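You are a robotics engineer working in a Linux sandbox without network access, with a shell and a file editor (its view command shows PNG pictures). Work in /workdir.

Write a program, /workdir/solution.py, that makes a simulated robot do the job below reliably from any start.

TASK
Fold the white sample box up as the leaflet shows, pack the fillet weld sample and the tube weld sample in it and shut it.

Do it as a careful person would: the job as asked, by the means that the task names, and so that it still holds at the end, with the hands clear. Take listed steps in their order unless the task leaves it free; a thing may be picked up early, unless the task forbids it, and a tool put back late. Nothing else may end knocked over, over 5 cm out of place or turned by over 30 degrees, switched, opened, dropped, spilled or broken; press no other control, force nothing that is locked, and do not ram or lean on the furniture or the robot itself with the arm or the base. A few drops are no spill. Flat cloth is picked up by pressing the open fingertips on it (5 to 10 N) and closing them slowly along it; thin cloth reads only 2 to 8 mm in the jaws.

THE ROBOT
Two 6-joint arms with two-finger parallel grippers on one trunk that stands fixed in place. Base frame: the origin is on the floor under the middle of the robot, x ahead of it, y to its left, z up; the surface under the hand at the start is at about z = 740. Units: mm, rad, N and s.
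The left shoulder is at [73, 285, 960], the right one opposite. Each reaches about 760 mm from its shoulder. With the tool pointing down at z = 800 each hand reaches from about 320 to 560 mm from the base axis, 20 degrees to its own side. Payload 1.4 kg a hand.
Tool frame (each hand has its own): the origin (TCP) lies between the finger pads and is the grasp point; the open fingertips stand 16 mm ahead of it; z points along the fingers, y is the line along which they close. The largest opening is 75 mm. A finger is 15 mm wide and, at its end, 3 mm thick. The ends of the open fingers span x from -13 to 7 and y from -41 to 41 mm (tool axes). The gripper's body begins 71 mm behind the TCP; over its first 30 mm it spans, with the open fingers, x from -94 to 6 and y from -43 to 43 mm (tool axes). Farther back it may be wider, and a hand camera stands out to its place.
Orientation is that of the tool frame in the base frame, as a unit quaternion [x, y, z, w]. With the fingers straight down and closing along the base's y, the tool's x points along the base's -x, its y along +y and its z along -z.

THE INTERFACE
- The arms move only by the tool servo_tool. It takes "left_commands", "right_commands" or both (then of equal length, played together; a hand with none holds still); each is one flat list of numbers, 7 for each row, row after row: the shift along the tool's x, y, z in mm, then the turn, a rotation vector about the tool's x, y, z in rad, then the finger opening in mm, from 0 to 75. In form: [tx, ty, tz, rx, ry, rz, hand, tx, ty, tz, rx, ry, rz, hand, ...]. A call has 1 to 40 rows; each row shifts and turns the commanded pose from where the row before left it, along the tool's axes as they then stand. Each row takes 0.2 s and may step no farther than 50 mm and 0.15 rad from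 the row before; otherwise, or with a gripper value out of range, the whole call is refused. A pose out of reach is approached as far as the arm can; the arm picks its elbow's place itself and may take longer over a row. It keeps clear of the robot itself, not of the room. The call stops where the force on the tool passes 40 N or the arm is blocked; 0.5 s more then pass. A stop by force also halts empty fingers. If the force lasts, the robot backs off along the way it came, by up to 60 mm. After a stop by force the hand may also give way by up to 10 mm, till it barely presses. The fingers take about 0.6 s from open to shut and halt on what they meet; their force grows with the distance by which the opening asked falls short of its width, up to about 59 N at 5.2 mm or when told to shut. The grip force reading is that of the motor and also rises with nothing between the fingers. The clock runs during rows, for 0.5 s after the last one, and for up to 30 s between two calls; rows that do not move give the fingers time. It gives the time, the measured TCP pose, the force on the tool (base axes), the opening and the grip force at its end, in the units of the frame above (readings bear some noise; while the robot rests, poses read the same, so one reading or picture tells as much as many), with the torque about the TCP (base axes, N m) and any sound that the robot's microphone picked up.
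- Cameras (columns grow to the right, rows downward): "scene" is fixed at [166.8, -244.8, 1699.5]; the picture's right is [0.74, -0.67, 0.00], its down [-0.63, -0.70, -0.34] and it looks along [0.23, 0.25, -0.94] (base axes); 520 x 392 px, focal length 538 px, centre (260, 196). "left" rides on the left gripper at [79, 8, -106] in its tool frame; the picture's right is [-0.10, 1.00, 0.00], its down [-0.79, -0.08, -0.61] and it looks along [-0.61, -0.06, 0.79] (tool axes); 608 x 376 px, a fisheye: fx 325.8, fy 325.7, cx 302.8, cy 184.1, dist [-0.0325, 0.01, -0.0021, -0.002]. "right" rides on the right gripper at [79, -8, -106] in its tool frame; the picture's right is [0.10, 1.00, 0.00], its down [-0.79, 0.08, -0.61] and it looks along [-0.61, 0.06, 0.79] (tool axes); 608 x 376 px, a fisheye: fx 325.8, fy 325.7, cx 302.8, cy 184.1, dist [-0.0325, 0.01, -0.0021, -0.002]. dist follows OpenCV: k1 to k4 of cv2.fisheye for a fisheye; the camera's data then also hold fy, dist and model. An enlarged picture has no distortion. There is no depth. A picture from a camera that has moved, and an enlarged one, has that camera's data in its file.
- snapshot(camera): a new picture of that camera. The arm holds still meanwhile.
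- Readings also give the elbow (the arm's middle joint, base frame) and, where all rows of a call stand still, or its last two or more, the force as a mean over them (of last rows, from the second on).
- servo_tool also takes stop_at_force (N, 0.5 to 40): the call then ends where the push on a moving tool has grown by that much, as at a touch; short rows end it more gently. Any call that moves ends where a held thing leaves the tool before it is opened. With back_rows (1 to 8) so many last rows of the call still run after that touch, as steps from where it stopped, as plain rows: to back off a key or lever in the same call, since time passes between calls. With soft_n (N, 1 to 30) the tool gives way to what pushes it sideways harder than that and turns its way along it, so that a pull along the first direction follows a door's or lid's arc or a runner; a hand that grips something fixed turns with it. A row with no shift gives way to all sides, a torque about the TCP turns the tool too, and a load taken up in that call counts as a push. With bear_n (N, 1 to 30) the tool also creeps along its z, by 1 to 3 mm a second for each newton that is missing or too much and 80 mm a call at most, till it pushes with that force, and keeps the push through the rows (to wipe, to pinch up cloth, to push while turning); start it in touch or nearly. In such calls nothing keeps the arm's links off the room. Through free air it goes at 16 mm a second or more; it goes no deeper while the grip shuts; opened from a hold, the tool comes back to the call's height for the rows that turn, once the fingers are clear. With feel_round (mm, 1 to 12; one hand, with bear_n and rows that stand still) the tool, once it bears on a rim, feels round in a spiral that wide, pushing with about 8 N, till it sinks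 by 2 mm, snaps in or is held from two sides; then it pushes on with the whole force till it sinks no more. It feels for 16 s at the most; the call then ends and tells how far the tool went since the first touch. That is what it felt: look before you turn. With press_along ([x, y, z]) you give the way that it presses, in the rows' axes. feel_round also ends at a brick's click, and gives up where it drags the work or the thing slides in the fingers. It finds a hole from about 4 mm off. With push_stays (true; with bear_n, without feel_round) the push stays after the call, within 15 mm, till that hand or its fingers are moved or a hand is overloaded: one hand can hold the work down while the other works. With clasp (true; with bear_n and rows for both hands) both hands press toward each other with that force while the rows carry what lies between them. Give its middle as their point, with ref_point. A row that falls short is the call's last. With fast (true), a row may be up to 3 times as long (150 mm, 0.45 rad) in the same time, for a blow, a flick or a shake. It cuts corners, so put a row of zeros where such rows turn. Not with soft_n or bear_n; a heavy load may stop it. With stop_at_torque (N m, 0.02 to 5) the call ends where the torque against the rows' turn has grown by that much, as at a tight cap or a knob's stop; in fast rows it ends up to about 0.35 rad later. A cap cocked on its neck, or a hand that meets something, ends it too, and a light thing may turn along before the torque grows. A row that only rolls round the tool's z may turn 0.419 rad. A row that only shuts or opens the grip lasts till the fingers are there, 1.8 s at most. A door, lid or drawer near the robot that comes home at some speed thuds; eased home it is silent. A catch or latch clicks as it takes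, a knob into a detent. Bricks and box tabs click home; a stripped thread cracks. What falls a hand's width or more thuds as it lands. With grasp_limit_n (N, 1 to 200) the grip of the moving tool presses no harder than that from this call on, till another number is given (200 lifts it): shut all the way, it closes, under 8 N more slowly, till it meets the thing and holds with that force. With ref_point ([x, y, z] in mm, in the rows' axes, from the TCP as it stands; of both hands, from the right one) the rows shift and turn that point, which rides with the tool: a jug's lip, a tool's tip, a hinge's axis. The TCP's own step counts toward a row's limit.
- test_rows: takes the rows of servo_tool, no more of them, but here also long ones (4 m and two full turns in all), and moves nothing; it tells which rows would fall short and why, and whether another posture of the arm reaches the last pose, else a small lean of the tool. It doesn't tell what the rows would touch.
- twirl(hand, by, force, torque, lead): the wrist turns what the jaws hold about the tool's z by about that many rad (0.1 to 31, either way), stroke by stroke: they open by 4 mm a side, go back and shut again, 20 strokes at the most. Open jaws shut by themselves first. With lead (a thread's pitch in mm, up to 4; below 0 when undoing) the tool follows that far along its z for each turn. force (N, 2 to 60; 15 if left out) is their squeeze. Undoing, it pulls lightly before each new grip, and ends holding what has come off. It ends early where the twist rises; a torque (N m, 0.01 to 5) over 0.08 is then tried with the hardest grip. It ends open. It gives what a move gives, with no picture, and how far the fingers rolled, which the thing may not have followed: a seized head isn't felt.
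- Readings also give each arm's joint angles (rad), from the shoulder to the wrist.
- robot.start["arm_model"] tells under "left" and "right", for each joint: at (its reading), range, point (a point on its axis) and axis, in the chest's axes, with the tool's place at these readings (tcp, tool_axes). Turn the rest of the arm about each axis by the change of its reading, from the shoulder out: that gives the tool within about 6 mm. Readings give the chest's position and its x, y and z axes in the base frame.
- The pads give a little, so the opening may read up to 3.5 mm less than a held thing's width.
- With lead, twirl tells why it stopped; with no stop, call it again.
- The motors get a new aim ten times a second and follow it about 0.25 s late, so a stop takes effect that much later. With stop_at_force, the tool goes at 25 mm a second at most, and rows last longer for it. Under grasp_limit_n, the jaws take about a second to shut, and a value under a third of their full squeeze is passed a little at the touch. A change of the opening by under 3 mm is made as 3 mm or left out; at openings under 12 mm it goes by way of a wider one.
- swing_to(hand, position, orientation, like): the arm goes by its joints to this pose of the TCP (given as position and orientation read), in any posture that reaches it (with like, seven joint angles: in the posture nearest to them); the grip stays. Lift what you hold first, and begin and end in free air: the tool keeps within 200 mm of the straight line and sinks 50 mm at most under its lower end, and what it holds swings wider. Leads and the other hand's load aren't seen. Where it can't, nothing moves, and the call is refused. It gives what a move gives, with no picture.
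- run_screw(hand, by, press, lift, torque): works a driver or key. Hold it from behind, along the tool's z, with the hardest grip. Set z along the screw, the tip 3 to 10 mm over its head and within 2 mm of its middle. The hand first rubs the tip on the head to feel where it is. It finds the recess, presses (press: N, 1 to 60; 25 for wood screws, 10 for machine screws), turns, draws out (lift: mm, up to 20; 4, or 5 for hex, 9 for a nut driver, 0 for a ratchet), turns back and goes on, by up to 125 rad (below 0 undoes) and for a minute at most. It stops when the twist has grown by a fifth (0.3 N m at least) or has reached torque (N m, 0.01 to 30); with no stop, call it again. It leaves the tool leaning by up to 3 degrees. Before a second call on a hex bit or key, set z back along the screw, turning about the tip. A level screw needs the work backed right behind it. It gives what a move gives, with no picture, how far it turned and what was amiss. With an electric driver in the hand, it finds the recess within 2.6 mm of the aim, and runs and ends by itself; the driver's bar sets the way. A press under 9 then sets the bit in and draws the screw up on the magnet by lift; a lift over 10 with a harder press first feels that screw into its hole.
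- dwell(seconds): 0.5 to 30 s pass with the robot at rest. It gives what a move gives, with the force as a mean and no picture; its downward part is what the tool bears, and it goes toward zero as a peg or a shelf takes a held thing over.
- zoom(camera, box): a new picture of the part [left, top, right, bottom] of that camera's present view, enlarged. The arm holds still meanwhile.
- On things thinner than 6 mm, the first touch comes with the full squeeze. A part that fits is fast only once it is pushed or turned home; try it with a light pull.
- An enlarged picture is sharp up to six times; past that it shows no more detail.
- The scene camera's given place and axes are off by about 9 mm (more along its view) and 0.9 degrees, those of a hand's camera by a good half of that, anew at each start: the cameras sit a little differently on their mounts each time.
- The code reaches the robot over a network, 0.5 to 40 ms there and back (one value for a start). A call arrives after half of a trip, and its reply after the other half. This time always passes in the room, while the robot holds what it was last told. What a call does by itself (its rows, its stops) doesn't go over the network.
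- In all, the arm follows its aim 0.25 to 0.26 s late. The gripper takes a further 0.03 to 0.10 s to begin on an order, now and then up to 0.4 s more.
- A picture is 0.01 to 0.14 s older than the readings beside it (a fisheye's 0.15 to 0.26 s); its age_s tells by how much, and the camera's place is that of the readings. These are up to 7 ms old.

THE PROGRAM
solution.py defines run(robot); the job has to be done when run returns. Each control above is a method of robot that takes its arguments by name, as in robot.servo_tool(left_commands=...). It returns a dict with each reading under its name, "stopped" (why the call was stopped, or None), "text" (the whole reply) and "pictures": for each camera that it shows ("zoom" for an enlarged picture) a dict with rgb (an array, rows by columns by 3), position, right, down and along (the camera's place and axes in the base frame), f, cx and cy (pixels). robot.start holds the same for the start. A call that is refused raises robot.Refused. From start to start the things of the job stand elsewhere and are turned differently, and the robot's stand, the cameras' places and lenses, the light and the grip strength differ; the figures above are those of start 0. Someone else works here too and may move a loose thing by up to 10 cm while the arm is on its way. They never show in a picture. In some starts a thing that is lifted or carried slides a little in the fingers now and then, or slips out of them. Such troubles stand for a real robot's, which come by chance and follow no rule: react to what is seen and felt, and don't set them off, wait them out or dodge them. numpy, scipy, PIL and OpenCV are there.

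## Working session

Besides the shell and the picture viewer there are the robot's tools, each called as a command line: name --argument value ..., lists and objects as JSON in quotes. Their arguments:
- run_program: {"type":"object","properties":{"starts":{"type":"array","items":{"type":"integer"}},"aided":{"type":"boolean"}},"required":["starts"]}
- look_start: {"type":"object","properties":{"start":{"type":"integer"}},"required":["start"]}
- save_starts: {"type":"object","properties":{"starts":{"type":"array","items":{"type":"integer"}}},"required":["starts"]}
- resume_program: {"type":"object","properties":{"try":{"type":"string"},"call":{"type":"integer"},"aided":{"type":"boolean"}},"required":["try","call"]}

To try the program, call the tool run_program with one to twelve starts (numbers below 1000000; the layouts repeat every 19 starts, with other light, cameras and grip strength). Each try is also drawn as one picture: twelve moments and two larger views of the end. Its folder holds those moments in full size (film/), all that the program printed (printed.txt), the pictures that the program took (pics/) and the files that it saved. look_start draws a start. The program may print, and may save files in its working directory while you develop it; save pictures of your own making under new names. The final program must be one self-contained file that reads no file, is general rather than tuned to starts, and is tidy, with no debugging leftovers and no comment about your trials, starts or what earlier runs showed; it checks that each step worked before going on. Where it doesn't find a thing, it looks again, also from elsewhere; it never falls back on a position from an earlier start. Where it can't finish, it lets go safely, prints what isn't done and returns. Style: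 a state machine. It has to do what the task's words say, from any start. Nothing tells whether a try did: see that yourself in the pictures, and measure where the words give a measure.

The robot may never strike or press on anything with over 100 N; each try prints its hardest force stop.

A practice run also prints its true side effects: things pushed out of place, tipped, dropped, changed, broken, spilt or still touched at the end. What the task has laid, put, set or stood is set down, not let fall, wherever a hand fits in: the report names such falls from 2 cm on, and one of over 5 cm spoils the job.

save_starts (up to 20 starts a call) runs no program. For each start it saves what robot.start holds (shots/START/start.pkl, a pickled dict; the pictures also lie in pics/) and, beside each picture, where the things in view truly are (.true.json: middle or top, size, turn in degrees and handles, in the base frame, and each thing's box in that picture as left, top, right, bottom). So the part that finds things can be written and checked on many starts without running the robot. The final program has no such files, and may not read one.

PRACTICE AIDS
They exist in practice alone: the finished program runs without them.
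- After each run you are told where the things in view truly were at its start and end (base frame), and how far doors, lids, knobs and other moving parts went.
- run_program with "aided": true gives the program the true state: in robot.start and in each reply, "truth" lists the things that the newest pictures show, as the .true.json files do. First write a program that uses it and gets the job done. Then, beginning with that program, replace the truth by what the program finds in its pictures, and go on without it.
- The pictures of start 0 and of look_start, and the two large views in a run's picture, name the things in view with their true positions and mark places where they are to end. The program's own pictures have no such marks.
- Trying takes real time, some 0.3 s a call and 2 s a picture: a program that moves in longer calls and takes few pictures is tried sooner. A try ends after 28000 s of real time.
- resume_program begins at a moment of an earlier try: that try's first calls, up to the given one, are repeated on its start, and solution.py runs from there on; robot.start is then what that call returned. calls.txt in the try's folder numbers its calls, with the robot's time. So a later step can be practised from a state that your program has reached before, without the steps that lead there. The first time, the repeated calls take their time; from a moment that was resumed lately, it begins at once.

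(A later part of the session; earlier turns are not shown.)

```bash
cd /workdir && cat src/f_plan.py src/g_crew.py
```

```text
# Balls (x, y, z, radius) round one finger and round the gripper in the tool frame, and round the wrist at its knuckle.
FINGER_BALLS = np.array([(7, -9, 4, 5), (-4, 9, -3, 10), (0, 20, -58, 8), (-36, 16, -46, 9), (-58, 28, -78, 7)], float)
GRIPPER_BALLS = np.array([(x, s * y, z, r) for x, y, z, r in ((-15, 43, -94, 11), (-51, 33, -101, 8), (-98, 30, -74, 11))
                          for s in (1, -1)] + [(-44, 0, -152, 30), (-54, 11, -159, 35), (88, 3, -129, 13), (40, 0, -116, 11)], float)
WRIST_BALLS = np.array([(73, 0, 0, 36), (53, 0, -43, 30), (8, 0, -64, 50)], float)
FOREARM_STOPS = np.array([0.2, 0.4, 0.6, 0.8, 1.0])
RADII = np.concatenate([FINGER_BALLS[:, 3], FINGER_BALLS[:, 3], GRIPPER_BALLS[:, 3], WRIST_BALLS[:, 3], [26, 26, 26, 30, 40]])
PAST_FINGERS = slice(2 * len(FINGER_BALLS), None)
PLATFORM = np.array([[-100.0, -450.0, 823.0], [164.0, 450.0, 865.0]])
LENS = np.array([82.0, 0.0, -116.0])
AMPLE = 25.0


def arm_balls(hand, q, opening):
    T, points, axes = arm_at(hand, q)
    shift = np.asarray(opening)[..., None, None] * [0, 0.5, 0] + np.zeros(q.shape[:-1] + (1, 3))
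    local = np.concatenate([(FINGER_BALLS[:, :3] + shift) * [1, s, 1] for s in (1, -1)]
                           + [GRIPPER_BALLS[:, :3] * [1, SIDE[hand], 1] + 0 * shift], -2)
    elbow, wrist, knuckle = (points[..., k, None, :] for k in (2, 3, 4))
    ahead = -SIDE[hand] * axes[..., 4, None, :]
    return np.concatenate([local @ np.swapaxes(T[..., :3, :3], -1, -2) + T[..., None, :3, 3],
                           knuckle - WRIST_BALLS[:, :1] * ahead + WRIST_BALLS[:, 2:3] * (knuckle - wrist) / WRIST,
                           wrist + FOREARM_STOPS[:, None] * (elbow - wrist)], -2)


def outside(excess):
    """The distance from a box, given how far a point lies beyond each pair of its faces."""
    return np.linalg.norm(np.maximum(excess, 0), axis=-1) + np.minimum(excess.max(-1), 0)


def trunk_gap(balls):
    platform = outside(np.maximum(PLATFORM[0] - balls, balls - PLATFORM[1]))
    post = outside(np.stack([np.hypot(balls[..., 0] - ROOT[0], np.abs(balls[..., 1]) - ROOT[1]) - 57,
                             np.maximum(balls[..., 2] - 1023, 880 - balls[..., 2])], -1))
    return (np.minimum(platform, post) - RADII).min(-1)


def arms_gap(one, other):
    """The least gap between one arm along its whole way and each pose of the other."""
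    a = one.reshape(-1, 3)
    square = dot(a, a) + dot(other, other)[..., None] - 2 * other @ a.T
    gaps = np.sqrt(np.maximum(square, 0)) - np.tile(RADII, len(a) // len(RADII))
    return (gaps.min(-1) - RADII).min(-1) + 6


def gripper_gap(points, opening):
    """How far points in the tool frame are from the fingers, the gripper's body and its camera."""
    x, y, z = np.moveaxis(points, -1, 0)
    across = np.abs(y) - opening / 2
    back, thick = np.interp(z, (-62, -8, 16), (-75, -24, -13)), np.interp(z, (-62, -8, 16), (33, 9, 3.5))
    finger = np.maximum.reduce([x - 7, 0.8 * (back - x), -across, 0.93 * (across - thick), z - 16, -62 - z])
    body = np.maximum.reduce([x - 7, -94 - x, np.abs(y) - np.maximum(45, opening / 2 + 36), z + 62, -200 - z])
    return np.minimum.reduce([finger, body, np.linalg.norm(points - LENS, axis=-1) - 24])


def panel_points(outline, spacing=9.0):
    low, high = outline.min(0), outline.max(0)
    grid = np.stack(np.meshgrid(*(np.linspace(a, b, 2 + int((b - a) / spacing)) for a, b in zip(low, high))), -1).reshape(-1, 2)
    flat = np.vstack([grid[depth_inside(outline, grid) > -0.1], outline])
    return np.column_stack([flat, np.zeros(len(flat))])


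PANEL_POINTS = dict(zip(NAMES, map(panel_points, OUTLINES)))


def card_points(angles, but=()):
    """Points on the panels that stand up from the table, in the box frame."""
    points = np.vstack([apply(T, PANEL_POINTS[name]) for name, T in panel_poses(angles).items() if name not in but])
    return points[points[:, 2] > 6]


class Poses:
    """Poses of one hand in the base frame, with how much room the arm has at each."""

    def __init__(self, world, hand, T, opening, push):
        self.hand, self.T, self.opening = hand, T, opening + np.zeros(len(T))
        self.q, stretch = world.joints(hand, T)
        asked = loaded(hand, self.q, push + np.zeros((len(T), 3)))
        self.read, self.asked = arm_balls(hand, self.q, self.opening), arm_balls(hand, asked, self.opening)
        self.true = arm_balls(hand, joints_for(hand, T)[0], self.opening)
        bend = np.minimum(self.q[:, 2], asked[:, 2]) - FOREARM_BEND
        self.room = np.minimum.reduce([4 * stretch, np.degrees(bend) - 5, spare_turn(self.q), spare_turn(asked) + 4,
                                       trunk_gap(self.read) - 3, trunk_gap(self.asked) - 3,
                                       (self.true[:, :, 2] - RADII - TABLE)[:, PAST_FINGERS].min(1)])

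    def pick(self, index):
        part = copy.copy(self)
        for name, value in vars(self).items():
            setattr(part, name, value if name == 'hand' else value[index])
        return part

    def gap_to(self, points, ease=0.0):
        """The room left to these points of the base frame; ease is added for light things that are meant to be near."""
        if not len(points):
            return np.full(len(self.T), AMPLE)
        local = (points - self.T[:, None, :3, 3]) @ self.T[:, :3, :3]
        arm, radii = self.true[:, -10:], RADII[-10:]
        square = dot(points, points) + dot(arm, arm)[..., None] - 2 * arm @ points.T
        gap = np.minimum(gripper_gap(local, self.opening[:, None]).min(1), (np.sqrt(np.abs(square.min(-1))) - radii).min(1))
        return gap + ease

    def gap_from(self, other):
        """The room between each of these poses and all of the other hand's."""
        return np.minimum(arms_gap(other.asked, self.asked) - 6, arms_gap(other.true, self.true) - 14)


def tightness(room):
    """What little room costs; none at all rules a pose out."""
    return np.where(room > 0, np.maximum(AMPLE - room, 0) ** 2 / AMPLE, np.inf)


OTHER = {'left': 'right', 'right': 'left'}
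STANDBY = {h: pose(aim(-UP, [0, 1, 0]), [290, 330 * SIDE[h], 950]) for h in HANDS}
HOLD_FORCE = 18.0
NO_POINTS = np.zeros((0, 3))


def finger_at(place, R, opening=0.0, finger=0):
    """The tool pose that puts the end of one finger's pad (finger 1 or -1, or 0 for between them) at a place."""
    return pose(R, place - R @ (TIP + [0, finger * opening / 2, -0.5]))


def holding_turns():
    """Orientations for a shut hand that presses down, and what each costs."""
    turns, costs = [], []
    for lean in (0, 18, 32, 45):
        for toward in np.arange(0, 360, 30) if lean else (0,):
            for roll in np.radians(np.arange(0, 360, 30)):
                turns.append(about(level(math.radians(toward)), lean) @ aim(-UP, level(roll)))
                costs.append((lean / 22) ** 2)
    return np.array(turns), np.array(costs)


HOLD_TURNS, HOLD_COSTS = holding_turns()


def raised(hand, T, height):
    """A pose lifted to a height over the table, and drawn toward the arm's root as far as its reach demands."""
    T = pose(p=(0, 0, max(0, TABLE + height - T[2, 3]))) @ T
    home = unit((ROOT * [1, SIDE[hand], 1] - T[:3, 3]) * [1, 1, 0])
    for _ in range(4):
        T = pose(p=home * max(0, 20 - joints_for(hand, T)[1])) @ T
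    return T


def detours(hand, start, goal):
    """Poses to pass through between two others, the plainest first."""
    yield []
    pairs = [[raised(hand, T, height) for T in (start, goal)] for height in (130, 190, 260)]
    yield from pairs
    yield from ([a, STANDBY[hand], b] for a, b in pairs)
    ends = joints_for(hand, np.array([start, goal, STANDBY[hand]]))[0]
    dice = np.random.default_rng(0)
    for k in range(60):
        q = dice.dirichlet([1, 1, 0.7]) @ ends + dice.normal(0, [0.2, 0.15, 0.15, 0.25, 0.25, 0.5])
        middle = raised(hand, arm_at(hand, np.clip(q, JOINT_LOW + 0.3, JOINT_HIGH - 0.3))[0], 110)
        yield [pairs[0][0]] * (k % 2) + [middle] + [pairs[0][1]] * (k // 2 % 2)


class Stroke:
    """One way of doing a move: a hand, its stops in the box frame from above the work to clear of it, and a cost."""

    def __init__(self, hand, ways, cost, check=None):
        self.hand, self.ways, self.cost, self.check = hand, ways, cost, check


class Hold:
    """A shut hand that presses the card on the table; T is its true pose in the box frame."""

    def __init__(self, hand, T):
        self.hand, self.T, self.anchor = hand, T, None


class Crew:
    """Both hands at work on the box: one holds it down while the other makes strokes."""

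    def __init__(self, world):
        self.world, self.rig = world, world.rig
        self.hold = None

    def poses(self, hand, ways):
        B = self.world.box
        return Poses(self.world, hand, B @ np.array([w.T for w in ways]), np.array([w.opening for w in ways], float),
                     np.array([w.push for w in ways]) @ B[:3, :3].T)

    def readings(self, hand, ways):
        B = self.world.box
        return [Way(self.world.reading_for(hand, B @ w.T), w.opening, B[:3, :3] @ w.push, w.pace) for w in ways]

    def card(self, but=(), **changes):
        return apply(self.world.box, card_points({**self.world.angles, **changes}, but))

    def holds(self, hand, spots, card):
        """The ways to hold at these spots that are free of everything but the other hand: box poses, Poses, costs."""
        T = np.zeros((len(spots), len(HOLD_TURNS), 4, 4))
        T[..., :3, :3], T[..., 3, 3] = HOLD_TURNS, 1
        T[..., :3, 3] = np.array([(x, y, CARD + 1) for x, y, _ in spots])[:, None] - HOLD_TURNS @ TIP
        T, cost = T.reshape(-1, 4, 4), (np.array([spot[2] for spot in spots])[:, None] + HOLD_COSTS).ravel() + 6
        if self.hold and self.hold.hand == hand:
            near = [c for x, y, c in spots if np.linalg.norm(apply(self.hold.T, TIP)[:2] - (x, y)) < 5]
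            if near:
                T, cost = np.concatenate([T, [self.hold.T]]), np.append(cost, near[0])
        poses = Poses(self.world, hand, self.world.box @ T, 0.0, -HOLD_FORCE * UP)
        keep = np.argsort(cost + tightness(poses.room))[:min(700, np.sum(poses.room > 0))]
        poses = poses.pick(keep)
        poses.room = np.minimum.reduce([poses.room, poses.gap_to(card, 4), poses.gap_to(self.world.clutter)])
        free = poses.room > 0
        return T[keep][free], poses.pick(free), cost[keep][free]

    def choose(self, strokes, spots, worked, sweep=()):
        """The roomiest stroke with a hold to go with it; worked names the panels that it touches, sweep their angles."""
        card = self.card(worked)
        swept = np.vstack([self.card()] + [self.card([n for n in NAMES if n not in worked], **angles) for angles in sweep])
        ranked = []
        for stroke in strokes:
            poses = self.poses(stroke.hand, stroke.ways)
            room = poses.room.min()
            if room > 0:
                room = min(room, poses.gap_to(card, 12).min(), poses.gap_to(self.world.clutter).min())
            if room > 0:
                ranked.append((stroke.cost + tightness(room), room, stroke, poses))
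        best, holds = (np.inf, None, None), {}
        for own, room, stroke, poses in sorted(ranked, key=lambda entry: entry[0])[:14]:
            if own >= best[0]:
                break
            if not spots:
                return own, stroke, None
            hand = OTHER[stroke.hand]
            if hand not in holds:
                holds[hand] = self.holds(hand, spots, swept)
            T, held, cost = holds[hand]
            if len(T):
                total = own + cost + tightness(np.minimum(held.room, held.gap_from(poses)))
                if total.min() < best[0]:
                    best = (total.min(), stroke, Hold(hand, T[total.argmin()]))
        return best

    def standing(self, hand):
        return Poses(self.world, hand, self.world.tool(hand, self.rig.goal[hand])[None], self.rig.opening[hand], self.rig.push[hand])

    def route(self, hand, goal, opening):
        """The roomiest of a few ways through free air to a true pose: its room and its rows."""
        start, other = self.world.tool(hand, self.rig.goal[hand]), self.standing(OTHER[hand])
        card, best = self.card(), (-np.inf, None)
        for via in detours(hand, start, goal):
            stops, stretch = joints_for(hand, np.array([start] + via + [goal]))
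            if stretch[1:].min() < 0:
                continue
            q = []
            for a, b in zip(stops, stops[1:]):
                T = arm_at(hand, np.linspace(a, b, 9))[0]
                shift = np.linalg.norm(np.diff(T[:, :3, 3], axis=0), axis=1).max()
                turn = np.linalg.norm(rotvec(np.swapaxes(T[:-1, :3, :3], 1, 2) @ T[1:, :3, :3]), axis=1).max()
                q += list(np.linspace(a, b, 1 + math.ceil(8 * max(shift / 36, turn / 0.12, 1e-3)))[1:])
            poses = Poses(self.world, hand, arm_at(hand, np.array(q))[0], max(opening, self.rig.opening[hand]), NO_PUSH)
            room = np.minimum.reduce([poses.room, poses.gap_to(card), poses.gap_to(self.world.clutter), poses.gap_from(other) + 6,
                                      poses.true[:, :, 2].min(1) - TABLE])
            spare = (room - np.minimum(min(room[0], room[-1]) - 1, 18)).min()
            if spare > best[0] and room.min() > 0:
                best = (spare, [Way(T, opening) for T in arm_at(hand, poses.q)[0]])
            if best[0] >= 0:
                break
        return best

    def travel(self, hand, goal, opening):
        spare, rows = self.route(hand, goal, opening)
        if spare < 0 and not self.hold and goal is not STANDBY[hand]:
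            self.withdraw(OTHER[hand])
            spare, rows = self.route(hand, goal, opening)
        if rows is None:
            raise Trouble(f'no free way for the {hand} hand')
        stop = self.rig.play({hand: rows}, rest=2)
        if stop:
            raise Trouble(f'the {hand} hand was stopped on its way: {stop}')

    def withdraw(self, hand):
        if np.linalg.norm(self.world.tool(hand)[:3, 3] - STANDBY[hand][:3, 3]) > 25:
            self.travel(hand, STANDBY[hand], self.rig.opening[hand])

    def over(self, hold, height):
        return pose(p=(0, 0, height)) @ hold.T

    def take_hold(self, hold):
        hand = hold.hand
        self.withdraw(OTHER[hand])
        self.travel(hand, self.world.box @ self.over(hold, 70), 0.0)
        self.world.look(hand)
        self.rig.move(hand, *self.readings(hand, [Way(self.over(hold, 8), 0.0, pace=20), Way(hold.T, 0.0, -3 * UP, 4)]))
        hold.anchor, self.hold = self.rig.at[hand].copy(), hold
        self.rig.move(hand, Way(hold.anchor, 0.0, -HOLD_FORCE * UP))
        self.world.nudged(2.0, 0.8)

    def let_go(self):
        if self.hold:
            hold, self.hold = self.hold, None
            self.rig.move(hold.hand, Way(hold.anchor, 0.0), *self.readings(hold.hand, [Way(self.over(hold, 8), 0.0, pace=4),
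                                                                                       Way(self.over(hold, 70), 0.0, pace=20)]))
            self.world.nudged(2.0, 0.8)

    def prepare(self, strokes, spots, worked, sweep=()):
        """Chooses a stroke, has the box held for it and brings the working hand to its first stop."""
        cost, stroke, hold = self.choose(strokes, spots, worked, sweep)
        if stroke is None:
            raise Trouble(f'no room to work on the {worked[0]}')
        if not (hold and self.hold and hold.hand == self.hold.hand and np.array_equal(hold.T, self.hold.T)):
            self.let_go()
            if hold:
                self.take_hold(hold)
            else:
                self.withdraw(OTHER[stroke.hand])
        self.travel(stroke.hand, self.world.box @ stroke.ways[0].T, stroke.ways[0].opening)
        self.world.look(stroke.hand)
        return stroke

    def perform(self, hand, ways, **options):
        """Plays stops given in the box frame; the holding hand leans against the working one's push."""
        tracks = {hand: self.rig.track(hand, self.readings(hand, ways))}
        if self.hold:
            tracks[self.hold.hand] = [Way(self.hold.anchor, 0.0, -HOLD_FORCE * UP - 0.4 * row.push * [1, 1, 0]) for row in tracks[hand]]
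        stop = self.rig.play(tracks, **options)
        if stop and 'left the tool' not in stop:
            raise Trouble(f'the {hand} hand was stopped at its work: {stop}')

    def guide(self, hand, ways, most=4.0):
        """Plays stops one by one, adding to each push what the last one lacked to keep the fingers on their way."""
        extra = np.zeros(3)
        for way in ways:
            push = way.push + extra * way.push.any()
            self.perform(hand, [Way(way.T, way.opening, push, way.pace)])
            lack = self.rig.felt(hand) @ self.world.box[:3, :3] - push
            extra = np.clip(push - way.push + 0.7 * lack, -most, most) * way.push.any()
            yield way
```

```bash
cd /workdir && cat src/h_strokes.py src/dev.py exp7.py
```

```text
CREASE_MOMENT, EAR_MOMENT = 200.0, 75.0  # N mm


def grips(out, leans=((0, 0.0),), slants=((0, 0.0),)):
    """Hands and orientations that close along out: hand, R, the finger on that side, cost.

    With a lean the fingertips lead against out; with a slant they lead sideways."""
    across = cross(out, UP)
    for hand in HANDS:
        for finger in (1, -1):
            for lean, lean_cost in leans:
                for slant, slant_cost in slants:
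                    yield hand, about(across, -lean) @ about(out, slant) @ aim(-UP, finger * out), finger, lean_cost + slant_cost


def both_ways(*pairs):
    return [(0, 0.0)] + [(s * value, cost) for value, cost in pairs for s in (1, -1)]


class Flap:
    """Panels that turn about a crease on the table; places are (along the crease, from the crease to the edge, cost)."""

    def __init__(self, crease, places):
        point, axis = PANELS[crease][1:3]
        self.crease, self.places = crease, places
        self.hinge, self.axis = np.array([*point, CARD / 2]), np.array([*axis, 0.0])
        self.out = cross(UP, self.axis)
        self.panels = [name for name in NAMES if moved_by(crease, name)]

    def turned(self, angle, outward, upward):
        return about(self.axis, angle) @ (outward * self.out + upward * UP)

    def place(self, along, angle, radius, above=0.0):
        return self.hinge + along * np.abs(self.axis) + self.turned(angle, radius, above)

    def sweep(self, top):
        return [{self.crease: angle} for angle in np.arange(top, 0, -25)]

    def lift_strokes(self, top, opening=32.0):
        """Gets one finger under the flat edge and takes the flap round to an angle.

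        One corner of the pad lifts the cut edge a little by friction while the finger rocks, so that its other corner
        stays low and can be turned in under the card."""
        strokes = []
        across = cross(self.out, UP)
        for (hand, upright, finger, _), rock, (along, length, cost) in itertools.product(grips(self.out), (1, -1), self.places):
            def way(angle, radius, above, push, pace, yaw=10, lean=10, slant=0):
                R = about(UP, -rock * yaw) @ about(across, -lean) @ about(self.out, -rock * slant) @ upright
                place = self.place(along, angle, radius, above - CARD / 2) - rock * 4 * R @ upright.T @ across
                return Way(finger_at(place, R, opening, finger), opening, push, pace)

            def flat(reach, height, inward=0.0, upward=0.0, pace=4.0, **turn):
                return way(0, length + reach, height, self.turned(0, -inward, upward), pace, **turn)

            first = CREASE_MOMENT / length * min(1.0, 7 / length / math.radians(12))
            ways = [flat(6, 45, slant=10), flat(6, 10, pace=15, slant=4), flat(5, 0, 0, -1), flat(0, 0, 2, -0.5), flat(-1, 0, 2.5, -1),
                    flat(-1, 0, 2.5, -2.5), flat(-2, 0, 4, -2), flat(-2, 4, 4.5, 0, slant=10), flat(-2, 8, 4.5, first, slant=21),
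                    flat(-2, 8, 4.5, first, slant=21, yaw=-3)]
            ways += self.carry(length, math.degrees(13 / length), top, lambda *stop: way(*stop, yaw=-2, lean=11, slant=21))
            strokes.append(Stroke(hand, ways, cost, check=11))
        return strokes

    def carry(self, length, start, top, way):
        """The stops that take the flap from one angle up to another with a finger behind it, and ease it back."""
        def radius(angle):
            return length - np.interp(angle, (0, 45, 90, 140), (3, 13, 16, 21))

        def push(angle):
            along_arc = self.turned(angle, 0, CREASE_MOMENT / radius(angle) + 0.6 * max(0, angle - 133))
            inward = self.turned(0, -1.2 * CREASE_MOMENT / length, 0.6 * CREASE_MOMENT / length)
            return along_arc + np.interp(angle, (15, 80), (1, 0)) * (inward - along_arc)

        ways = [way(a, radius(a), 0, push(a), 5 if a < 30 else 8) for a in np.linspace(start, top, 2 + int((top - start) / 14))]
        back = rest_after(top) - 16
        ways += [way(a, radius(a) + 2, 0, push(a) * (a - back) / (top - back) * 0.6, 14) for a in np.linspace(top, back, 5)[1:]]
        clear = way(back, length + 8, 0, NO_PUSH, 14)
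        return ways + [clear, Way(pose(p=35 * UP) @ clear.T, clear.opening)]


def rest_after(angle):
    """Where a crease comes to rest after it was bent this far."""
    return max(0.57 * (angle - 12), angle - 63, 0.0)


class Ear:
    """An ear on a standing side wall, and finger poses about its crease."""

    def __init__(self, end, side):
        self.name, self.wall = f'{end} ear{side}', 'side' + side
        self.out = np.array([1.0 if side == '+' else -1.0, 0.0, 0.0])
        self.along = np.array([0.0, 1.0 if end == 'back' else -1.0, 0.0])
        self.sign = dot(cross(self.out, self.along), UP)

    def grips(self):
        """Hand, orientation, outer finger, the pad's leading point across the tool, and cost.

        The pad and the straight edge of the finger make an upright corner, which has to meet the ear while it is nearly flat."""
        for hand, (ahead, yaw, yaw_cost), (slant, slant_cost) in itertools.product(
                HANDS, ((1, 0, 0), (1, -20, 1), (1, 22, 0), (-1, 45, 1), (-1, 55, 2)), ((0, 0.5), (14, 0), (28, 1))):
            upright = aim(-UP, ahead * cross(-UP, -self.along))
            R = about(UP, self.sign * yaw) @ about(self.out, -self.sign * slant) @ upright
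            R = about(about(UP, self.sign * 20) @ self.along, self.sign * 6) @ R
            yield hand, R, np.sign(upright[:, 1] @ self.out), 7.0 if ahead > 0 else -14.0, slant_cost + yaw_cost

    def place(self, wall, angle, radius, height):
        foot = (76.5 + height / math.tan(math.radians(wall))) * self.out + 78.2 * self.along + height * UP
        return foot + about(UP, self.sign * angle) @ (radius * self.along + CARD / 2 * self.out)

    def turn_strokes(self, wall, start, top, opening=74.0):
        """The outer finger pushes the ear round, low down so that the wall does not give way instead."""
        strokes = []
        for hand, R, finger, edge, cost in self.grips():
            def way(wall, angle, strength=0.0, off=0.0, rise=0.0, pace=8.0):
                normal = about(UP, self.sign * angle) @ self.out
                place = self.place(wall, angle, 36, 24) + off * normal + rise * UP
                return Way(pose(R, place - R @ [edge, finger * opening / 2, 6]), opening, -strength * EAR_MOMENT / 36 * normal, pace)

            back, clear = rest_after(top) - 8, 9 + 32 / math.tan(math.radians(wall))
            ways = [way(wall, start, 0, clear, 66), way(wall, start, 0, clear, pace=14), way(88, start + 5, 0.7, pace=5)]
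            ways += [way(88, a, 1.0) for a in np.linspace(start + 20, top, 5)]
            ways += [way(84, (top + back) / 2, 0.5, pace=12), way(wall, back, 0, clear, pace=12), way(wall, back, 0, clear, 66, 16)]
            strokes.append(Stroke(hand, ways, cost))
        return strokes


EARS = [Ear(end, side) for end in ('back', 'front') for side in '+-']
SIDES = {s: Flap('side' + s, [(0, 58.5, 0.5), (28, 58.5, 0), (-28, 58.5, 0), (55, 58.5, 1), (-55, 58.5, 1)]) for s in '+-'}
FRONT = Flap('front', [(0, 120.5, 0), (10, 120.5, 0.5), (-10, 120.5, 0.5), (42, 123.0, 30), (-42, 123.0, 30)])


def roll_strokes(start):
    """One finger takes the front wall up and its inner wall over the ears; the other backs the wall for the pinch."""
    strokes = []
    out, inward = FRONT.out, -FRONT.out
    for (hand, R, finger, cost), along in itertools.product(
            grips(out, both_ways((10, 2.0)), both_ways((12, 0.5), (24, 2.0))), (0, 18, -18)):
        def way(y, z, opening, push=NO_PUSH, pace=8.0):
            return Way(finger_at(np.array([along, y, z]), R, opening, -finger), opening, push, pace)

        def bent(wall, inner, force, opening=66.0, off=0.0, rise=0.0, pace=6.0):
            crease = FRONT.place(0, wall, 58.3)
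            edge = crease + FRONT.turned(inner, 62, 0) - [0, 7, 11]
            face = crease + FRONT.turned(inner, np.interp(inner, (105, 190, 250), (51, 48, 38)), -1.5 - np.interp(inner, (180, 270), (0, 6.7)))
            _, y, z = edge if inner < 105 else face - [0, 3 * (inner < 170), 0]
            return way(y - off, z + rise, opening or y + 84, [0, force[0], -force[1]], pace)

        ways = [bent(start, start, (0, 0), 66, 12, 50), bent(start, start, (0, 0), 66, 12, pace=14)]
        ways += [bent(*stop) for stop in ((55, 60, (0.8, 0)), (70, 80, (1.3, 0)), (85, 98, (1.6, 0)), (92, 115, (3, 1)), (92, 135, (2.5, 2.5)),
                                          (92, 155, (1.5, 3.3)), (92, 175, (0.3, 3.8)), (90, 192, (0, 4)),
                                          (90, 205, (1, 4), 0), (90, 220, (2, 3.5), 0), (90, 235, (2.5, 3), 0), (90, 250, (2.5, 2), 0))]
        ways += [way(-73.5, 24, 8.0, 3 * inward, 3.0), way(-73.5, 24, 8.0, 5 * inward, 3.0), way(-73.5, 24, 8.0, NO_PUSH, 3.0)]
        ways += [way(-62, 24, 32.0), way(-62, 100, 32.0, pace=16)]
        strokes.append(Stroke(hand, ways, cost + abs(along) / 30))
    return strokes


import pickle
LOG = []
_f = open('log.txt', 'w')
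np.set_printoptions(precision=1, suppress=True, linewidth=200)
X, Y = np.eye(3)[:2]
def log(*a):
    print(*a, file=_f, flush=True)
def truth(reply):
    return {t['name'].replace('white sample box ', ''): t for t in reply.get('truth', [])}
TN={'side+':'right side','side-':'left side','back ear+':'right back ear','back ear-':'left back ear','front ear+':'right front ear','front ear-':'left front ear','front':'front wall','top':'wall top','inner':'inner wall','back':'back wall','lid':'lid','wing+':'right lid wing','wing-':'left lid wing','flap':'lid flap'}
SHORT={'side+':'S+','side-':'S-','back ear+':'be+','back ear-':'be-','front ear+':'fe+','front ear-':'fe-','front':'F','top':'T','inner':'I','back':'B','lid':'L','wing+':'w+','wing-':'w-','flap':'fl'}
def true_angles(reply):
    th = truth(reply)
    return {k: th[v]['now'] for k, v in TN.items() if v in th}
_last = {}
def angles(reply, full=False):
    b = truth(reply).get('white sample box', {}); A = true_angles(reply)
    if b: A['box'] = (*b['centre'], b['yaw'], b['tilt'])
    out = ' '.join('%s=%s' % (SHORT.get(k, k), '%.0f' % v if k != 'box' else ','.join('%d' % u for u in v)) for k, v in A.items()
                   if (v != _last.get(k) if k == 'box' else abs(v - (0 if full else _last.get(k, 0))) > 0.9))
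    for k, v in A.items():
        if k == 'box' or abs(v - _last.get(k, 0)) > 0.9: _last[k] = v
    return out
def keep(w, cam, tag, pic=None):
    rig = w.rig
    p = rig.snap(cam) if pic is None else pic
    LOG.append(dict(tag=tag, cam=cam, pic=p, at=dict(rig.at), width=dict(rig.width), truth=truth(rig.reply), x=w.belief.x.copy(), P=w.belief.P.copy(), last_look=dict(w.last_look)))
    pickle.dump(LOG[-1], open('d%03d_%s.pkl' % (rig.robot.n, cam), 'wb'))
    return p
def zoom_at(rig, P, half=45):
    c = rig.__dict__.get('scene_data')
    d = np.asarray(P) - c['position']; u = c['cx'] + c['f'] * (d @ c['right']) / (d @ c['along']); v = c['cy'] + c['f'] * (d @ c['down']) / (d @ c['along'])
    half = half * c['f'] / np.linalg.norm(d)
    u = np.clip(u, half, 520 - half); v = np.clip(v, half * .75, 392 - half * .75)
    return rig.zoom('scene', [u - half, v - half * .75, u + half, v + half * .75])
def seed(w, reply, sig=1.0):
    th = truth(reply); b = th['white sample box']
    for i, (v, s) in enumerate(zip((b['centre'][0], b['centre'][1], math.radians(b['yaw'])), (sig, sig, 0.01 * sig))): w.belief.loosen(i, s, v)
    for k, v in TN.items():
        if v in th: w.expect(k, th[v]['now'], 1.0)
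def sync(w):
    for k, v in true_angles(w.rig.reply).items(): w.expect(k, v, 1.0)
def look(w, h, reaches=(20,) + SETTLE, tag=''):
    p = keep(w, h, tag); sync(w)
    v = w.view(h, p); before = w.tool(h)[:3, 3] if h != 'scene' else 0
    r = w.fit([v], w.belief, reaches=reaches)
    if r.share > 0.4: w.belief = r
    b = truth(w.rig.reply).get('white sample box')
    log('  look', w.rig.robot.n, h, tag, 'share %.2f seen %d' % (r.share, r.seen.sum()), 'moved', (w.tool(h)[:3, 3] - before) if h != 'scene' else '',
        'boxerr', w.belief.x[:3] * [1, 1, 57.3] - [*b['centre'][:2], b['yaw']] if b else '')
    return p
World.look = look
def lean(toward, deg, cam_dir):
    a, c = math.radians(toward), math.radians(cam_dir)
    R = aim([0, 0, -1], [math.sin(c), -math.cos(c), 0])
    return rot(np.array([math.sin(a), -math.cos(a), 0]) * math.radians(deg)) @ R
def calibrate(c):
    w, rig = c.world, c.rig
    rig.play({h: rig.track(h, [Way(STANDBY[h])]) for h in HANDS})
    rig.scene_data = {k: v for k, v in keep(w, 'scene', 'scene').items() if k != 'rgb'}
    for h in HANDS:
        s = SIDE[h]
        for i, (p, cd) in enumerate([((20, 0, 130), 180 - 40 * s), ((10, 60 * s, 50), 180 - 90 * s), ((-30, -20, 50), 180)]):
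            c.travel(h, w.box @ finger_at(np.array(p, float), lean(0, 0, cd)), 75.0)
            pic = look(w, h, (40, 30, 20) + SETTLE)
            if i == 0: log('tips', w.see_fingertips(h, pic))
        c.withdraw(h)
class Rec:
    def __init__(self, robot, n=0):
        self.r, self.n, self.start, self.Refused = robot, n, robot.start, robot.Refused
    def __getattr__(self, name):
        f = getattr(self.r, name)
        def call(**k):
            out = f(**k); self.n += 1
            odd = [l for l in out['text'].split('\n') if not l.startswith(('time_s', 'left_', 'right_', 'chest', 'left joints allow', 'right joints allow', 'truth', 'picture', 'stops so far')) and l.strip()]
            if name not in ('snapshot', 'zoom', 'test_rows') and (out.get('stopped') or odd): log('   !! call', self.n, name, out.get('stopped'), '::', ' | '.join(odd)[:400])
            return out
        return call
def ckpt(c, name, **extra):
    w, rig = c.world, c.rig
    d = dict(n=rig.robot.n, rig={k: v for k, v in rig.__dict__.items() if k not in ('robot', 'reply')}, hold=c.hold and vars(c.hold),
             w={k: (v.__dict__ if isinstance(v, Belief) else v) for k, v in w.__dict__.items() if k != 'rig'}, extra=extra)
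    pickle.dump(d, open('ck_%s.pkl' % name, 'wb')); log('CKPT', name, 'call', rig.robot.n, angles(rig.reply, True))
def restore(robot, path):
    import glob
    run, name = path.split('/')
    d = pickle.load(open(glob.glob('/workdir/runs/%s*/ck_%s.pkl' % (run, name))[0], 'rb'))
    rig = Rig.__new__(Rig); rig.__dict__.update(d['rig']); rig.robot = Rec(robot, d['n']); rig.reply = robot.start
    w = World(rig); b = d['w'].pop('belief'); w.__dict__.update(d['w']); w.belief.__dict__.update(b)
    c = Crew(w)
    if d['hold']: c.hold = Hold(None, None); c.hold.__dict__.update(d['hold'])
    return c, w, rig
def begin(robot):
    rig = Rig(Rec(robot)); w = World(rig); seed(w, robot.start); c = Crew(w)
    return c, w, rig
def tip(w, h, tag='', finger=0):
    rig = w.rig; R = w.box[:3, :3]
    log(tag, h[0], 'tip', apply(inv(w.box) @ w.tool(h), TIP + [0, finger * rig.width[h] / 2, -.5]), 'w %.0f' % rig.width[h], 'miss', (rig.miss(h) @ R).round().astype(int), 'felt', (rig.felt(h) @ R).round().astype(int), '|', angles(rig.reply))
def shot(w, P=(0, 0, 30), half=170):
    keep(w, 'scene', 'z', zoom_at(w.rig, apply(w.box, P), half))
def tell(c, s):
    T = s.ways[2].T; h = c.hold
    log('stroke %s z%s x%s' % (s.hand, (T[:3, 2] * 10).round().astype(int), (T[:3, 0] * 10).round().astype(int)), 'hold %s z%s felt %s' % (apply(h.T, TIP)[:2].round(), (h.T[:3, 2] * 10).round().astype(int), c.rig.felt(h.hand).round()) if h else '')
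def stepwise(c, s, every=2, shots=(), first=1, last=None, P=(0, 0, 30)):
    tell(c, s); ways = s.ways[:last]
    for i in range(first, len(ways), every):
        c.perform(s.hand, ways[i:i + every]); tip(c.world, s.hand, ' %d' % min(i + every - 1, len(ways) - 1))
        if any(i <= k < i + every for k in shots): shot(c.world, P); keep(c.world, s.hand, 'mid')
    sync(c.world); c.world.nudged(1.5, 0.5)
def tipzoom(w, h, finger, half=24):
    cam = Camera(w.rig.snap(h)) if not hasattr(w, 'cam_' + h) else getattr(w, 'cam_' + h); setattr(w, 'cam_' + h, cam)
    u, v = cam.pixels(apply(inv(w.true_mount(h, w.belief.x)), [6, finger * w.rig.width[h] / 2, 12]))
    w.rig.zoom(h, [u - half * 1.6, v - half, u + half * 1.6, v + half])
def guided(c, s, shots=(), first=1, last=None, P=(0, 0, 30), finger=0):
    tell(c, s)
    for i, way in enumerate(c.guide(s.hand, s.ways[first:last]), first):
        tip(c.world, s.hand, ' %d' % i, finger)
        if i in shots: keep(c.world, s.hand, 'mid')
    sync(c.world); c.world.nudged(1.5, 0.5)


def run(robot):
    c, w, rig = restore(robot, '017/cal')
    for s, sg in (('+', 1), ('-', -1)):
        F = SIDES[s]; spots = [(-sg * x, y, abs(y) / 40) for x in (5, 35) for y in (-60, -30, 0, 30, 60)]
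        st = c.prepare(F.lift_strokes(152), spots, F.panels, F.sweep(152)); n = len(st.ways) - 6
        stepwise(c, st, 6, last=n - 2); stepwise(c, st, 1, first=n - 2, last=n); stepwise(c, st, 6, first=n)
        ckpt(c, 'side' + s)
    for e in EARS:
        n = e.name; spots = [(-e.out[0] * x, -e.along[1] * y, y / 60) for x in (-20, 10, 35) for y in (20, 55, 105)]
        stepwise(c, c.prepare(e.turn_strokes(w.angles[e.wall], w.angles[n], 102), spots, [n, e.wall], [{n: a} for a in (45, 90)]), 3, last=8 + 99)
        ckpt(c, n.replace(' ', ''))
    spots = [(x, y, 0) for x in (-25, 0, 25) for y in (-30, 10, 45)]
    stepwise(c, c.prepare(FRONT.lift_strokes(80), spots, FRONT.panels, FRONT.sweep(80)), 5)
    ckpt(c, 'front')
    s = c.prepare(roll_strokes(w.angles['front']), [(x, y, y / 100) for x in (-35, 0, 35) for y in (15, 35, 55)], FRONT.panels + ['front ear+', 'front ear-'], [{'front': 90}, {'front': 90, 'top': 90}])
    ckpt(c, 'preroll')
    guided(c, s, shots=(5, 8, 10, 12, 14, 16, 19), finger=np.sign(s.ways[0].T[1, 1]))
    ckpt(c, 'roll'); keep(w, s.hand, '')
```

View /workdir/start0/pics/000_scene.png

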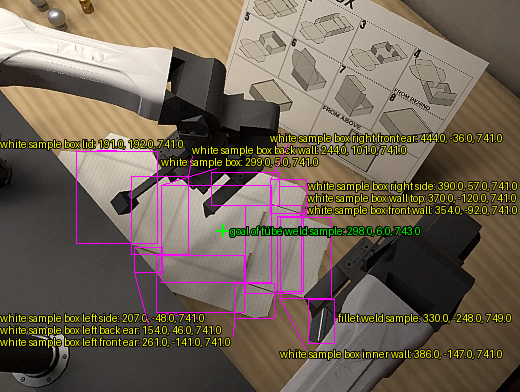

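```bash
cd /workdir && cat fake.py viz.py t14.py; ls runs/033_start1; cut -c1-170 runs/033_start1/log.txt | head -50
```

```text
# offline stand-in: a robot that follows its commands exactly (no contact), for planning checks
exec(open('/workdir/viz.py').read())
import time
class Fake:
    Refused = RuntimeError
    def __init__(self, at=None):
        self.at = {h: (STANDBY[h] if at is None else at[h]).copy() for h in HANDS}; self.w = {h: 75.0 for h in HANDS}; self.n = 0; self.rows = 0
        self.start = self.reply()
    def reply(self):
        r = dict(text='', stopped=None)
        for h in HANDS:
            r.update({h + '_position': self.at[h][:3, 3], h + '_orientation': Rotation.from_matrix(self.at[h][:3, :3]).as_quat(), h + '_force': [0] * 3, h + '_torque': [0] * 3,
                      h + '_width': self.w[h], h + '_gripper_force': 0, h + '_joint angles': np.insert(joints_for(h, self.at[h])[0], 2, 0)})
        return r
    def servo_tool(self, **k):
        self.n += 1; self.rows += max(len(k.get(h + '_commands', [])) for h in HANDS) // 7
        for h in HANDS: self.at[h] = self.rig.goal[h].copy(); self.w[h] = self.rig.opening[h]
        return self.reply()
World.look = lambda *a, **k: None
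def offline(x=None, y=None, yaw=None, ck=None):
    if ck:
        run, name = ck.split('/'); d = pickle.load(open(glob.glob('/workdir/runs/%s*/ck_%s.pkl' % (run, name))[0], 'rb'))
        f = Fake(d['rig']['at']); rig = Rig(f); rig.__dict__.update(d['rig']); w = World(rig); b = d['w'].pop('belief'); w.__dict__.update(d['w']); w.belief.__dict__.update(b); c = Crew(w)
        if d['hold']: c.hold = Hold(None, None); c.hold.__dict__.update(d['hold'])
    else:
        f = Fake(); rig = Rig(f); w = World(rig); c = Crew(w); w.belief.x[:3] = x, y, math.radians(yaw)
    f.rig = rig
    return c, w, rig
def desc(s, h=None):
    if s is None: return 'NONE'
    T = s.ways[2].T
    return '%s z%s x%s' % (s.hand[0], (T[:3, 2] * 10).round().astype(int), (T[:3, 0] * 10).round().astype(int)) + (' hold %s z%s x%s' % (apply(h.T, TIP)[:2].round(), (h.T[:3, 2] * 10).round().astype(int), (h.T[:3, 0] * 10).round().astype(int)) if h else '')
import sys,pickle,glob,re
src=''.join(open(f).read() for f in sorted(glob.glob('/workdir/src/[a-y]_*.py')))
exec(compile(src,'lib','exec'))
np.set_printoptions(precision=1,suppress=True,linewidth=200)
TN={'side+':'right side','side-':'left side','back ear+':'right back ear','back ear-':'left back ear','front ear+':'right front ear','front ear-':'left front ear','front':'front wall','top':'wall top','inner':'inner wall','back':'back wall','lid':'lid','wing+':'right lid wing','wing-':'left lid wing','flap':'lid flap'}
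def tstate(th):
    b=th['white sample box']
    return pose(rot([0,0,math.radians(b['yaw'])]),[*b['centre'][:2],740]),{k:th[v]['now'] for k,v in TN.items() if v in th}
def draw(cam,CB,ang,img=None,col=(0,255,0),s=1):
    """CB: box -> camera"""
    if img is None: img=cv2.resize(cam.rgb,None,fx=s,fy=s,interpolation=cv2.INTER_CUBIC)
    for n,T in panel_poses(ang).items():
        o=np.array(PANELS[n][3]);M=CB@T
        z=1.5*np.sign(inv(M)[2,3])
        pts=np.concatenate([np.linspace(o[i],o[(i+1)%len(o)],12) for i in range(len(o))])
        P=apply(M,np.c_[pts,np.full(len(pts),z)])
        uv=(cam.pixels(P)+.5)*s-.5
        if (P[:,2]>-20).all(): cv2.polylines(img,[np.round(uv*16).astype(np.int32)],True,col,1,cv2.LINE_AA,4)
    return img
def sheet(ims,cols,out='/workdir/tmp/a.png',scale=1,labels=None):
    h=max(i.shape[0] for i in ims);w=max(i.shape[1] for i in ims);cols=min(cols,len(ims))
    W=np.zeros((h*((len(ims)+cols-1)//cols),w*cols,3),np.uint8)
    for j,i in enumerate(ims):
        W[h*(j//cols):h*(j//cols)+i.shape[0],w*(j%cols):w*(j%cols)+i.shape[1]]=i
        if labels: cv2.putText(W,str(labels[j]),(w*(j%cols)+4,h*(j//cols)+16),0,0.55,(255,255,0),1,cv2.LINE_AA)
    if scale!=1: W=cv2.resize(W,None,fx=scale,fy=scale,interpolation=cv2.INTER_AREA)
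    cv2.imwrite(out,W[...,::-1])
exec(open('viz.py').read())
import time
class R0: at={h:np.eye(4) for h in HANDS}
w=World(R0());c=Crew(w)
X,Y=np.eye(3)[:2]
def desc(r):
    cost,s,h=r
    if s is None: return 'NONE'
    T=s.ways[2].T
    return '%.0f %s z%s x%s'%(cost,s.hand[0],(T[:3,2]*10).round().astype(int),(T[:3,0]*10).round().astype(int))+(' hold %s z%s'%(apply(h.T,TIP)[:2].round(),(h.T[:3,2]*10).round().astype(int)) if h else '')
def jobs():
    A={}
    for s,sg in (('+',1),('-',-1)):
        F=SIDES[s];spots=[(-sg*x,y,abs(y)/40) for x in (5,35) for y in (-60,-30,0,30,60)]
        yield 'raise'+s,dict(A),(F.lift_strokes(152),spots,F.panels,F.sweep(140))
        A['side'+s]=80
    for e in EARS:
        n=e.name;spots=[(-e.out[0]*x,-e.along[1]*y,y/60) for x in (-20,10,35) for y in (20,55,105)]
        yield n+'1',dict(A),(e.turn_strokes(80,0,102),spots,[n,e.wall],[{n:a} for a in (45,90)])
        A[n]=50
        A[n]=52
    spots=[(x,y,0) for x in (-25,0,25) for y in (-30,10,45)]
    yield 'raiseF',dict(A),(FRONT.lift_strokes(88),spots,FRONT.panels,FRONT.sweep(88))
    A['front']=43
    yield 'roll',dict(A),(roll_strokes(43),[(x,y,y/100) for x in (-35,0,35) for y in (15,35,55)],FRONT.panels+['front ear+','front ear-'],[{'front':90},{'front':90,'top':90}])
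if __name__=='__main__':
    w.belief.x[:3]=[float(sys.argv[1]),float(sys.argv[2]),math.radians(float(sys.argv[3]))]
    for n,A,args in jobs():
        w.belief.x[ANGLES]=[A.get(k,0) for k in CREASES];t=time.time()
        print(n,desc(c.choose(*args)),'%.1fs'%(time.time()-t))
def why(name):
    for n,A,args in jobs():
        if n!=name: continue
        w.belief.x[ANGLES]=[A.get(k,0) for k in CREASES];rows=[]
        for s in args[0]:
            p=c.poses(s.hand,s.ways);B=w.box
            asked=loaded(s.hand,p.q,np.array([x.push for x in s.ways])@B[:3,:3].T)
            parts=dict(bend=np.degrees(np.minimum(p.q[:,2],asked[:,2])-FOREARM_BEND)-5,turn=spare_turn(p.q),turnA=spare_turn(asked)+4,trunk=trunk_gap(p.read)-3,trunkA=trunk_gap(p.asked)-3,card=p.gap_to(c.card(args[2]),12))
            T=s.ways[2].T
            rows.append((-min(v.min() for v in parts.values()),'%s z%s x%s '%(s.hand[0],(T[:3,2]*10).round().astype(int),(T[:3,0]*10).round().astype(int))+' '.join('%s %.0f@%d'%(k,v.min(),v.argmin()) for k,v in parts.items() if v.min()<25)))
        for r in sorted(rows)[:5]: print(r[1])
if len(sys.argv)>4: why(sys.argv[4])
calls.txt
ck_backear+.pkl
ck_backear-.pkl
ck_frontear+.pkl
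ck_side+.pkl
ck_side-.pkl
d018_right.pkl
d022_left.pkl
d032_left.pkl
d036_right.pkl
d046_right.pkl
d050_left.pkl
d058_right.pkl
d062_left.pkl
d070_left.pkl
d074_right.pkl
film
film.png
log.txt
pics
printed.txt
solution.py
  look 18 right  share 0.92 seen 263 moved [ 0.5 -1.8  2.8] boxerr [-0.1  0.2  0.5]
  look 22 left  share 0.90 seen 264 moved [-0.3 -0.4  1.7] boxerr [-1.1  0.1  0.7]
stroke left z[ -2   0 -10] x[ 2 10  0] hold [-35. -30.] z[  3   2 -10] felt [ -0.  -0. -17.]
 6 l tip [117.7  33.3   5. ] w 32 miss [ 0  1 -2] felt [-4  0 -2] | box=375,14,741,35,0
 12 l tip [105.   37.   31.3] w 32 miss [-8 -6  1] felt [-5 -2  0] | S+=28 box=369,14,742,39,0
 18 l tip [38.7 30.8 38.7] w 32 miss [ 1  0 -2] felt [-4  0 -3] | S+=118 box=369,14,741,39,0
stroke left z[ -2   0 -10] x[ 2 10  0] hold [-35. -30.] z[  3   2 -10] felt [  1.   0. -16.]
 19 l tip [28.6 31.  31.4] w 32 miss [ 5  0 -2] felt [-5  0 -7] | S+=136 be+=-3 fe+=-3
 20 l tip [22.5 35.  24.5] w 32 miss [ 5 -4 -2] felt [ -7  -1 -16] | S+=145 be+=-21 fe+=-21
stroke left z[ -2   0 -10] x[ 2 10  0] hold [-35. -30.] z[  3   2 -10] felt [  2.   1. -16.]
 26 l tip [ 82.5  31.  102.2] w 32 miss [-1  0 -1] felt [ 0 -1 -1] | S+=78 be+=-9 fe+=-9
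CKPT side+ call 28 S+=78 be+=-9 fe+=-9
  look 32 left  share 0.85 seen 447 moved [-0.4  0.  -1.5] boxerr [-0.1 -1.   0.1]
  look 36 right  share 0.63 seen 241 moved [ 0.3 -0.5 -0.1] boxerr [-0.4  0.9 -0.1]
stroke right z[  2   0 -10] x[ 2 10  0] hold [35. 30.] z[ -2  -3 -10] felt [ -0.   0. -17.]
 6 r tip [-118.6  -36.1    5.1] w 32 miss [ 0  1 -2] felt [ 6  1 -9] | 
 12 r tip [-107.9  -34.4   26.5] w 32 miss [11  3  5] felt [5 2 1] | S-=23 box=372,17,741,40,0
 18 r tip [-42.4 -32.8  37.2] w 32 miss [ 3  2 -1] felt [ 5  1 -3] | S-=104 box=376,21,741,42,0
stroke right z[  2   0 -10] x[ 2 10  0] hold [35. 30.] z[ -2  -3 -10] felt [ -2.  -2. -18.]
 19 r tip [-27.7 -32.6  28.9] w 32 miss [-5  1  1] felt [ 5  0 -5] | S-=136 be-=-2 fe-=-2
 20 r tip [-25.1 -33.2  24.2] w 32 miss [-3  2 -2] felt [  8   0 -15] | S-=143 be-=-17 fe-=-17
stroke right z[  2   0 -10] x[ 2 10  0] hold [35. 30.] z[ -2  -3 -10] felt [ -3.  -2. -18.]
 26 r tip [-80.5 -32.6 102. ] w 32 miss [-1  1 -1] felt [0 0 0] | S-=77 be-=-5 fe-=-5
CKPT side- call 42 S+=78 S-=77 be+=-9 be-=-5 fe+=-9 fe-=-5
  look 46 right  share 0.23 seen 257 moved [0. 0. 0.] boxerr [-7.4 -6.1 -3.1]
  look 50 left  share 0.75 seen 236 moved [-1.7 -1.5  0.8] boxerr [-2.8 -1.7  0. ]
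stroke left z[  1  -2 -10] x[-7  7 -2] hold [-10. -55.] z[  2   3 -10] felt [  0.   0. -17.]
 3 l tip [27.9 94.4 14.9] w 74 miss [9 0 0] felt [0 0 3] | S+=57 be+=-6 fe+=-6
 6 l tip [ 8.3 46.8 21.8] w 74 miss [ 0 19 -7] felt [ 0  0 -1] | 
 9 l tip [35.5 98.6 13.7] w 74 miss [ 0 -2  2] felt [0 1 2] | 
 10 l tip [36.9 95.9 82.5] w 74 miss [-1  1 -1] felt [ 0  0 -1] | 
CKPT backear+ call 54 S+=57 S-=77 be+=-6 be-=-5 fe+=-6 fe-=-5
  look 58 right  share 0.83 seen 237 moved [ 0.8 -0.3  1. ] boxerr [-3.3 -0.8  0.5]
  look 62 left  share 0.85 seen 277 moved [-0.2  0.3 -0.2] boxerr [-2.5 -0.7  0.4]
stroke left z[-2 -4 -9] x[ 7  6 -4] hold [ 10. -55.] z[ -2   3 -10] felt [ -0.  -0. -17.]
 3 l tip [-51.8 110.    8.9] w 74 miss [ 13 -18   5] felt [ 5 -3 -3] | S-=8 be-=-0 fe-=-0 box=396,29,741,30,0
 6 l tip [-43.  109.4   9.8] w 74 miss [ 31 -44   5] felt [ 5 -8 -4] | S-=15 box=399,30,741,28,0
 9 l tip [-47.8 110.4   8.3] w 74 miss [  9 -15   5] felt [ 2 -3 -3] | S-=7
 10 l tip [-40.6  93.9  80.2] w 74 miss [ 2  1 -1] felt [ 1  0 -1] | S-=36 be-=-3 fe-=-3
CKPT backear- call 66 S+=57 S-=36 be+=-6 be-=-3 fe+=-6 fe-=-3
  look 70 left  share 0.14 seen 340 moved [0. 0. 0.] boxerr [-24.5  -9.7  14.4]
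  look 74 right  share 0.05 seen 230 moved [0. 0. 0.] boxerr [-24.5  -9.7  14.4]
stroke right z[ 3  3 -9] x[-8 -5 -4] hold [-35. 105.] z[  0   0 -10] felt [ -0.   0. -16.]
 3 r tip [ 39.1 -89.7  11.3] w 74 miss [3 3 2] felt [-2  1  0] | S+=92 S-=0 be-=-0 fe+=18 fe-=-0 box=394,22,742,24,0
 6 r tip [ 30.6 -81.4  19. ] w 74 miss [-15  22  -6] felt [-1  5 -2] | S+=87 S-=3 fe+=38 fe-=-2 B=2 box=391,20,746,23,3
 9 r tip [ 62.6 -99.   14.5] w 74 miss [ 0  0 -2] felt [0 0 0] | S+=74 S-=1 fe+=17 fe-=-0 B=0 box=388,27,743,24,1
 10 r tip [ 62.8 -99.7  77.6] w 74 miss [-1  1  1] felt [0 0 0] | 
CKPT frontear+ call 78 S+=74 S-=1 be+=-6 fe+=17
```

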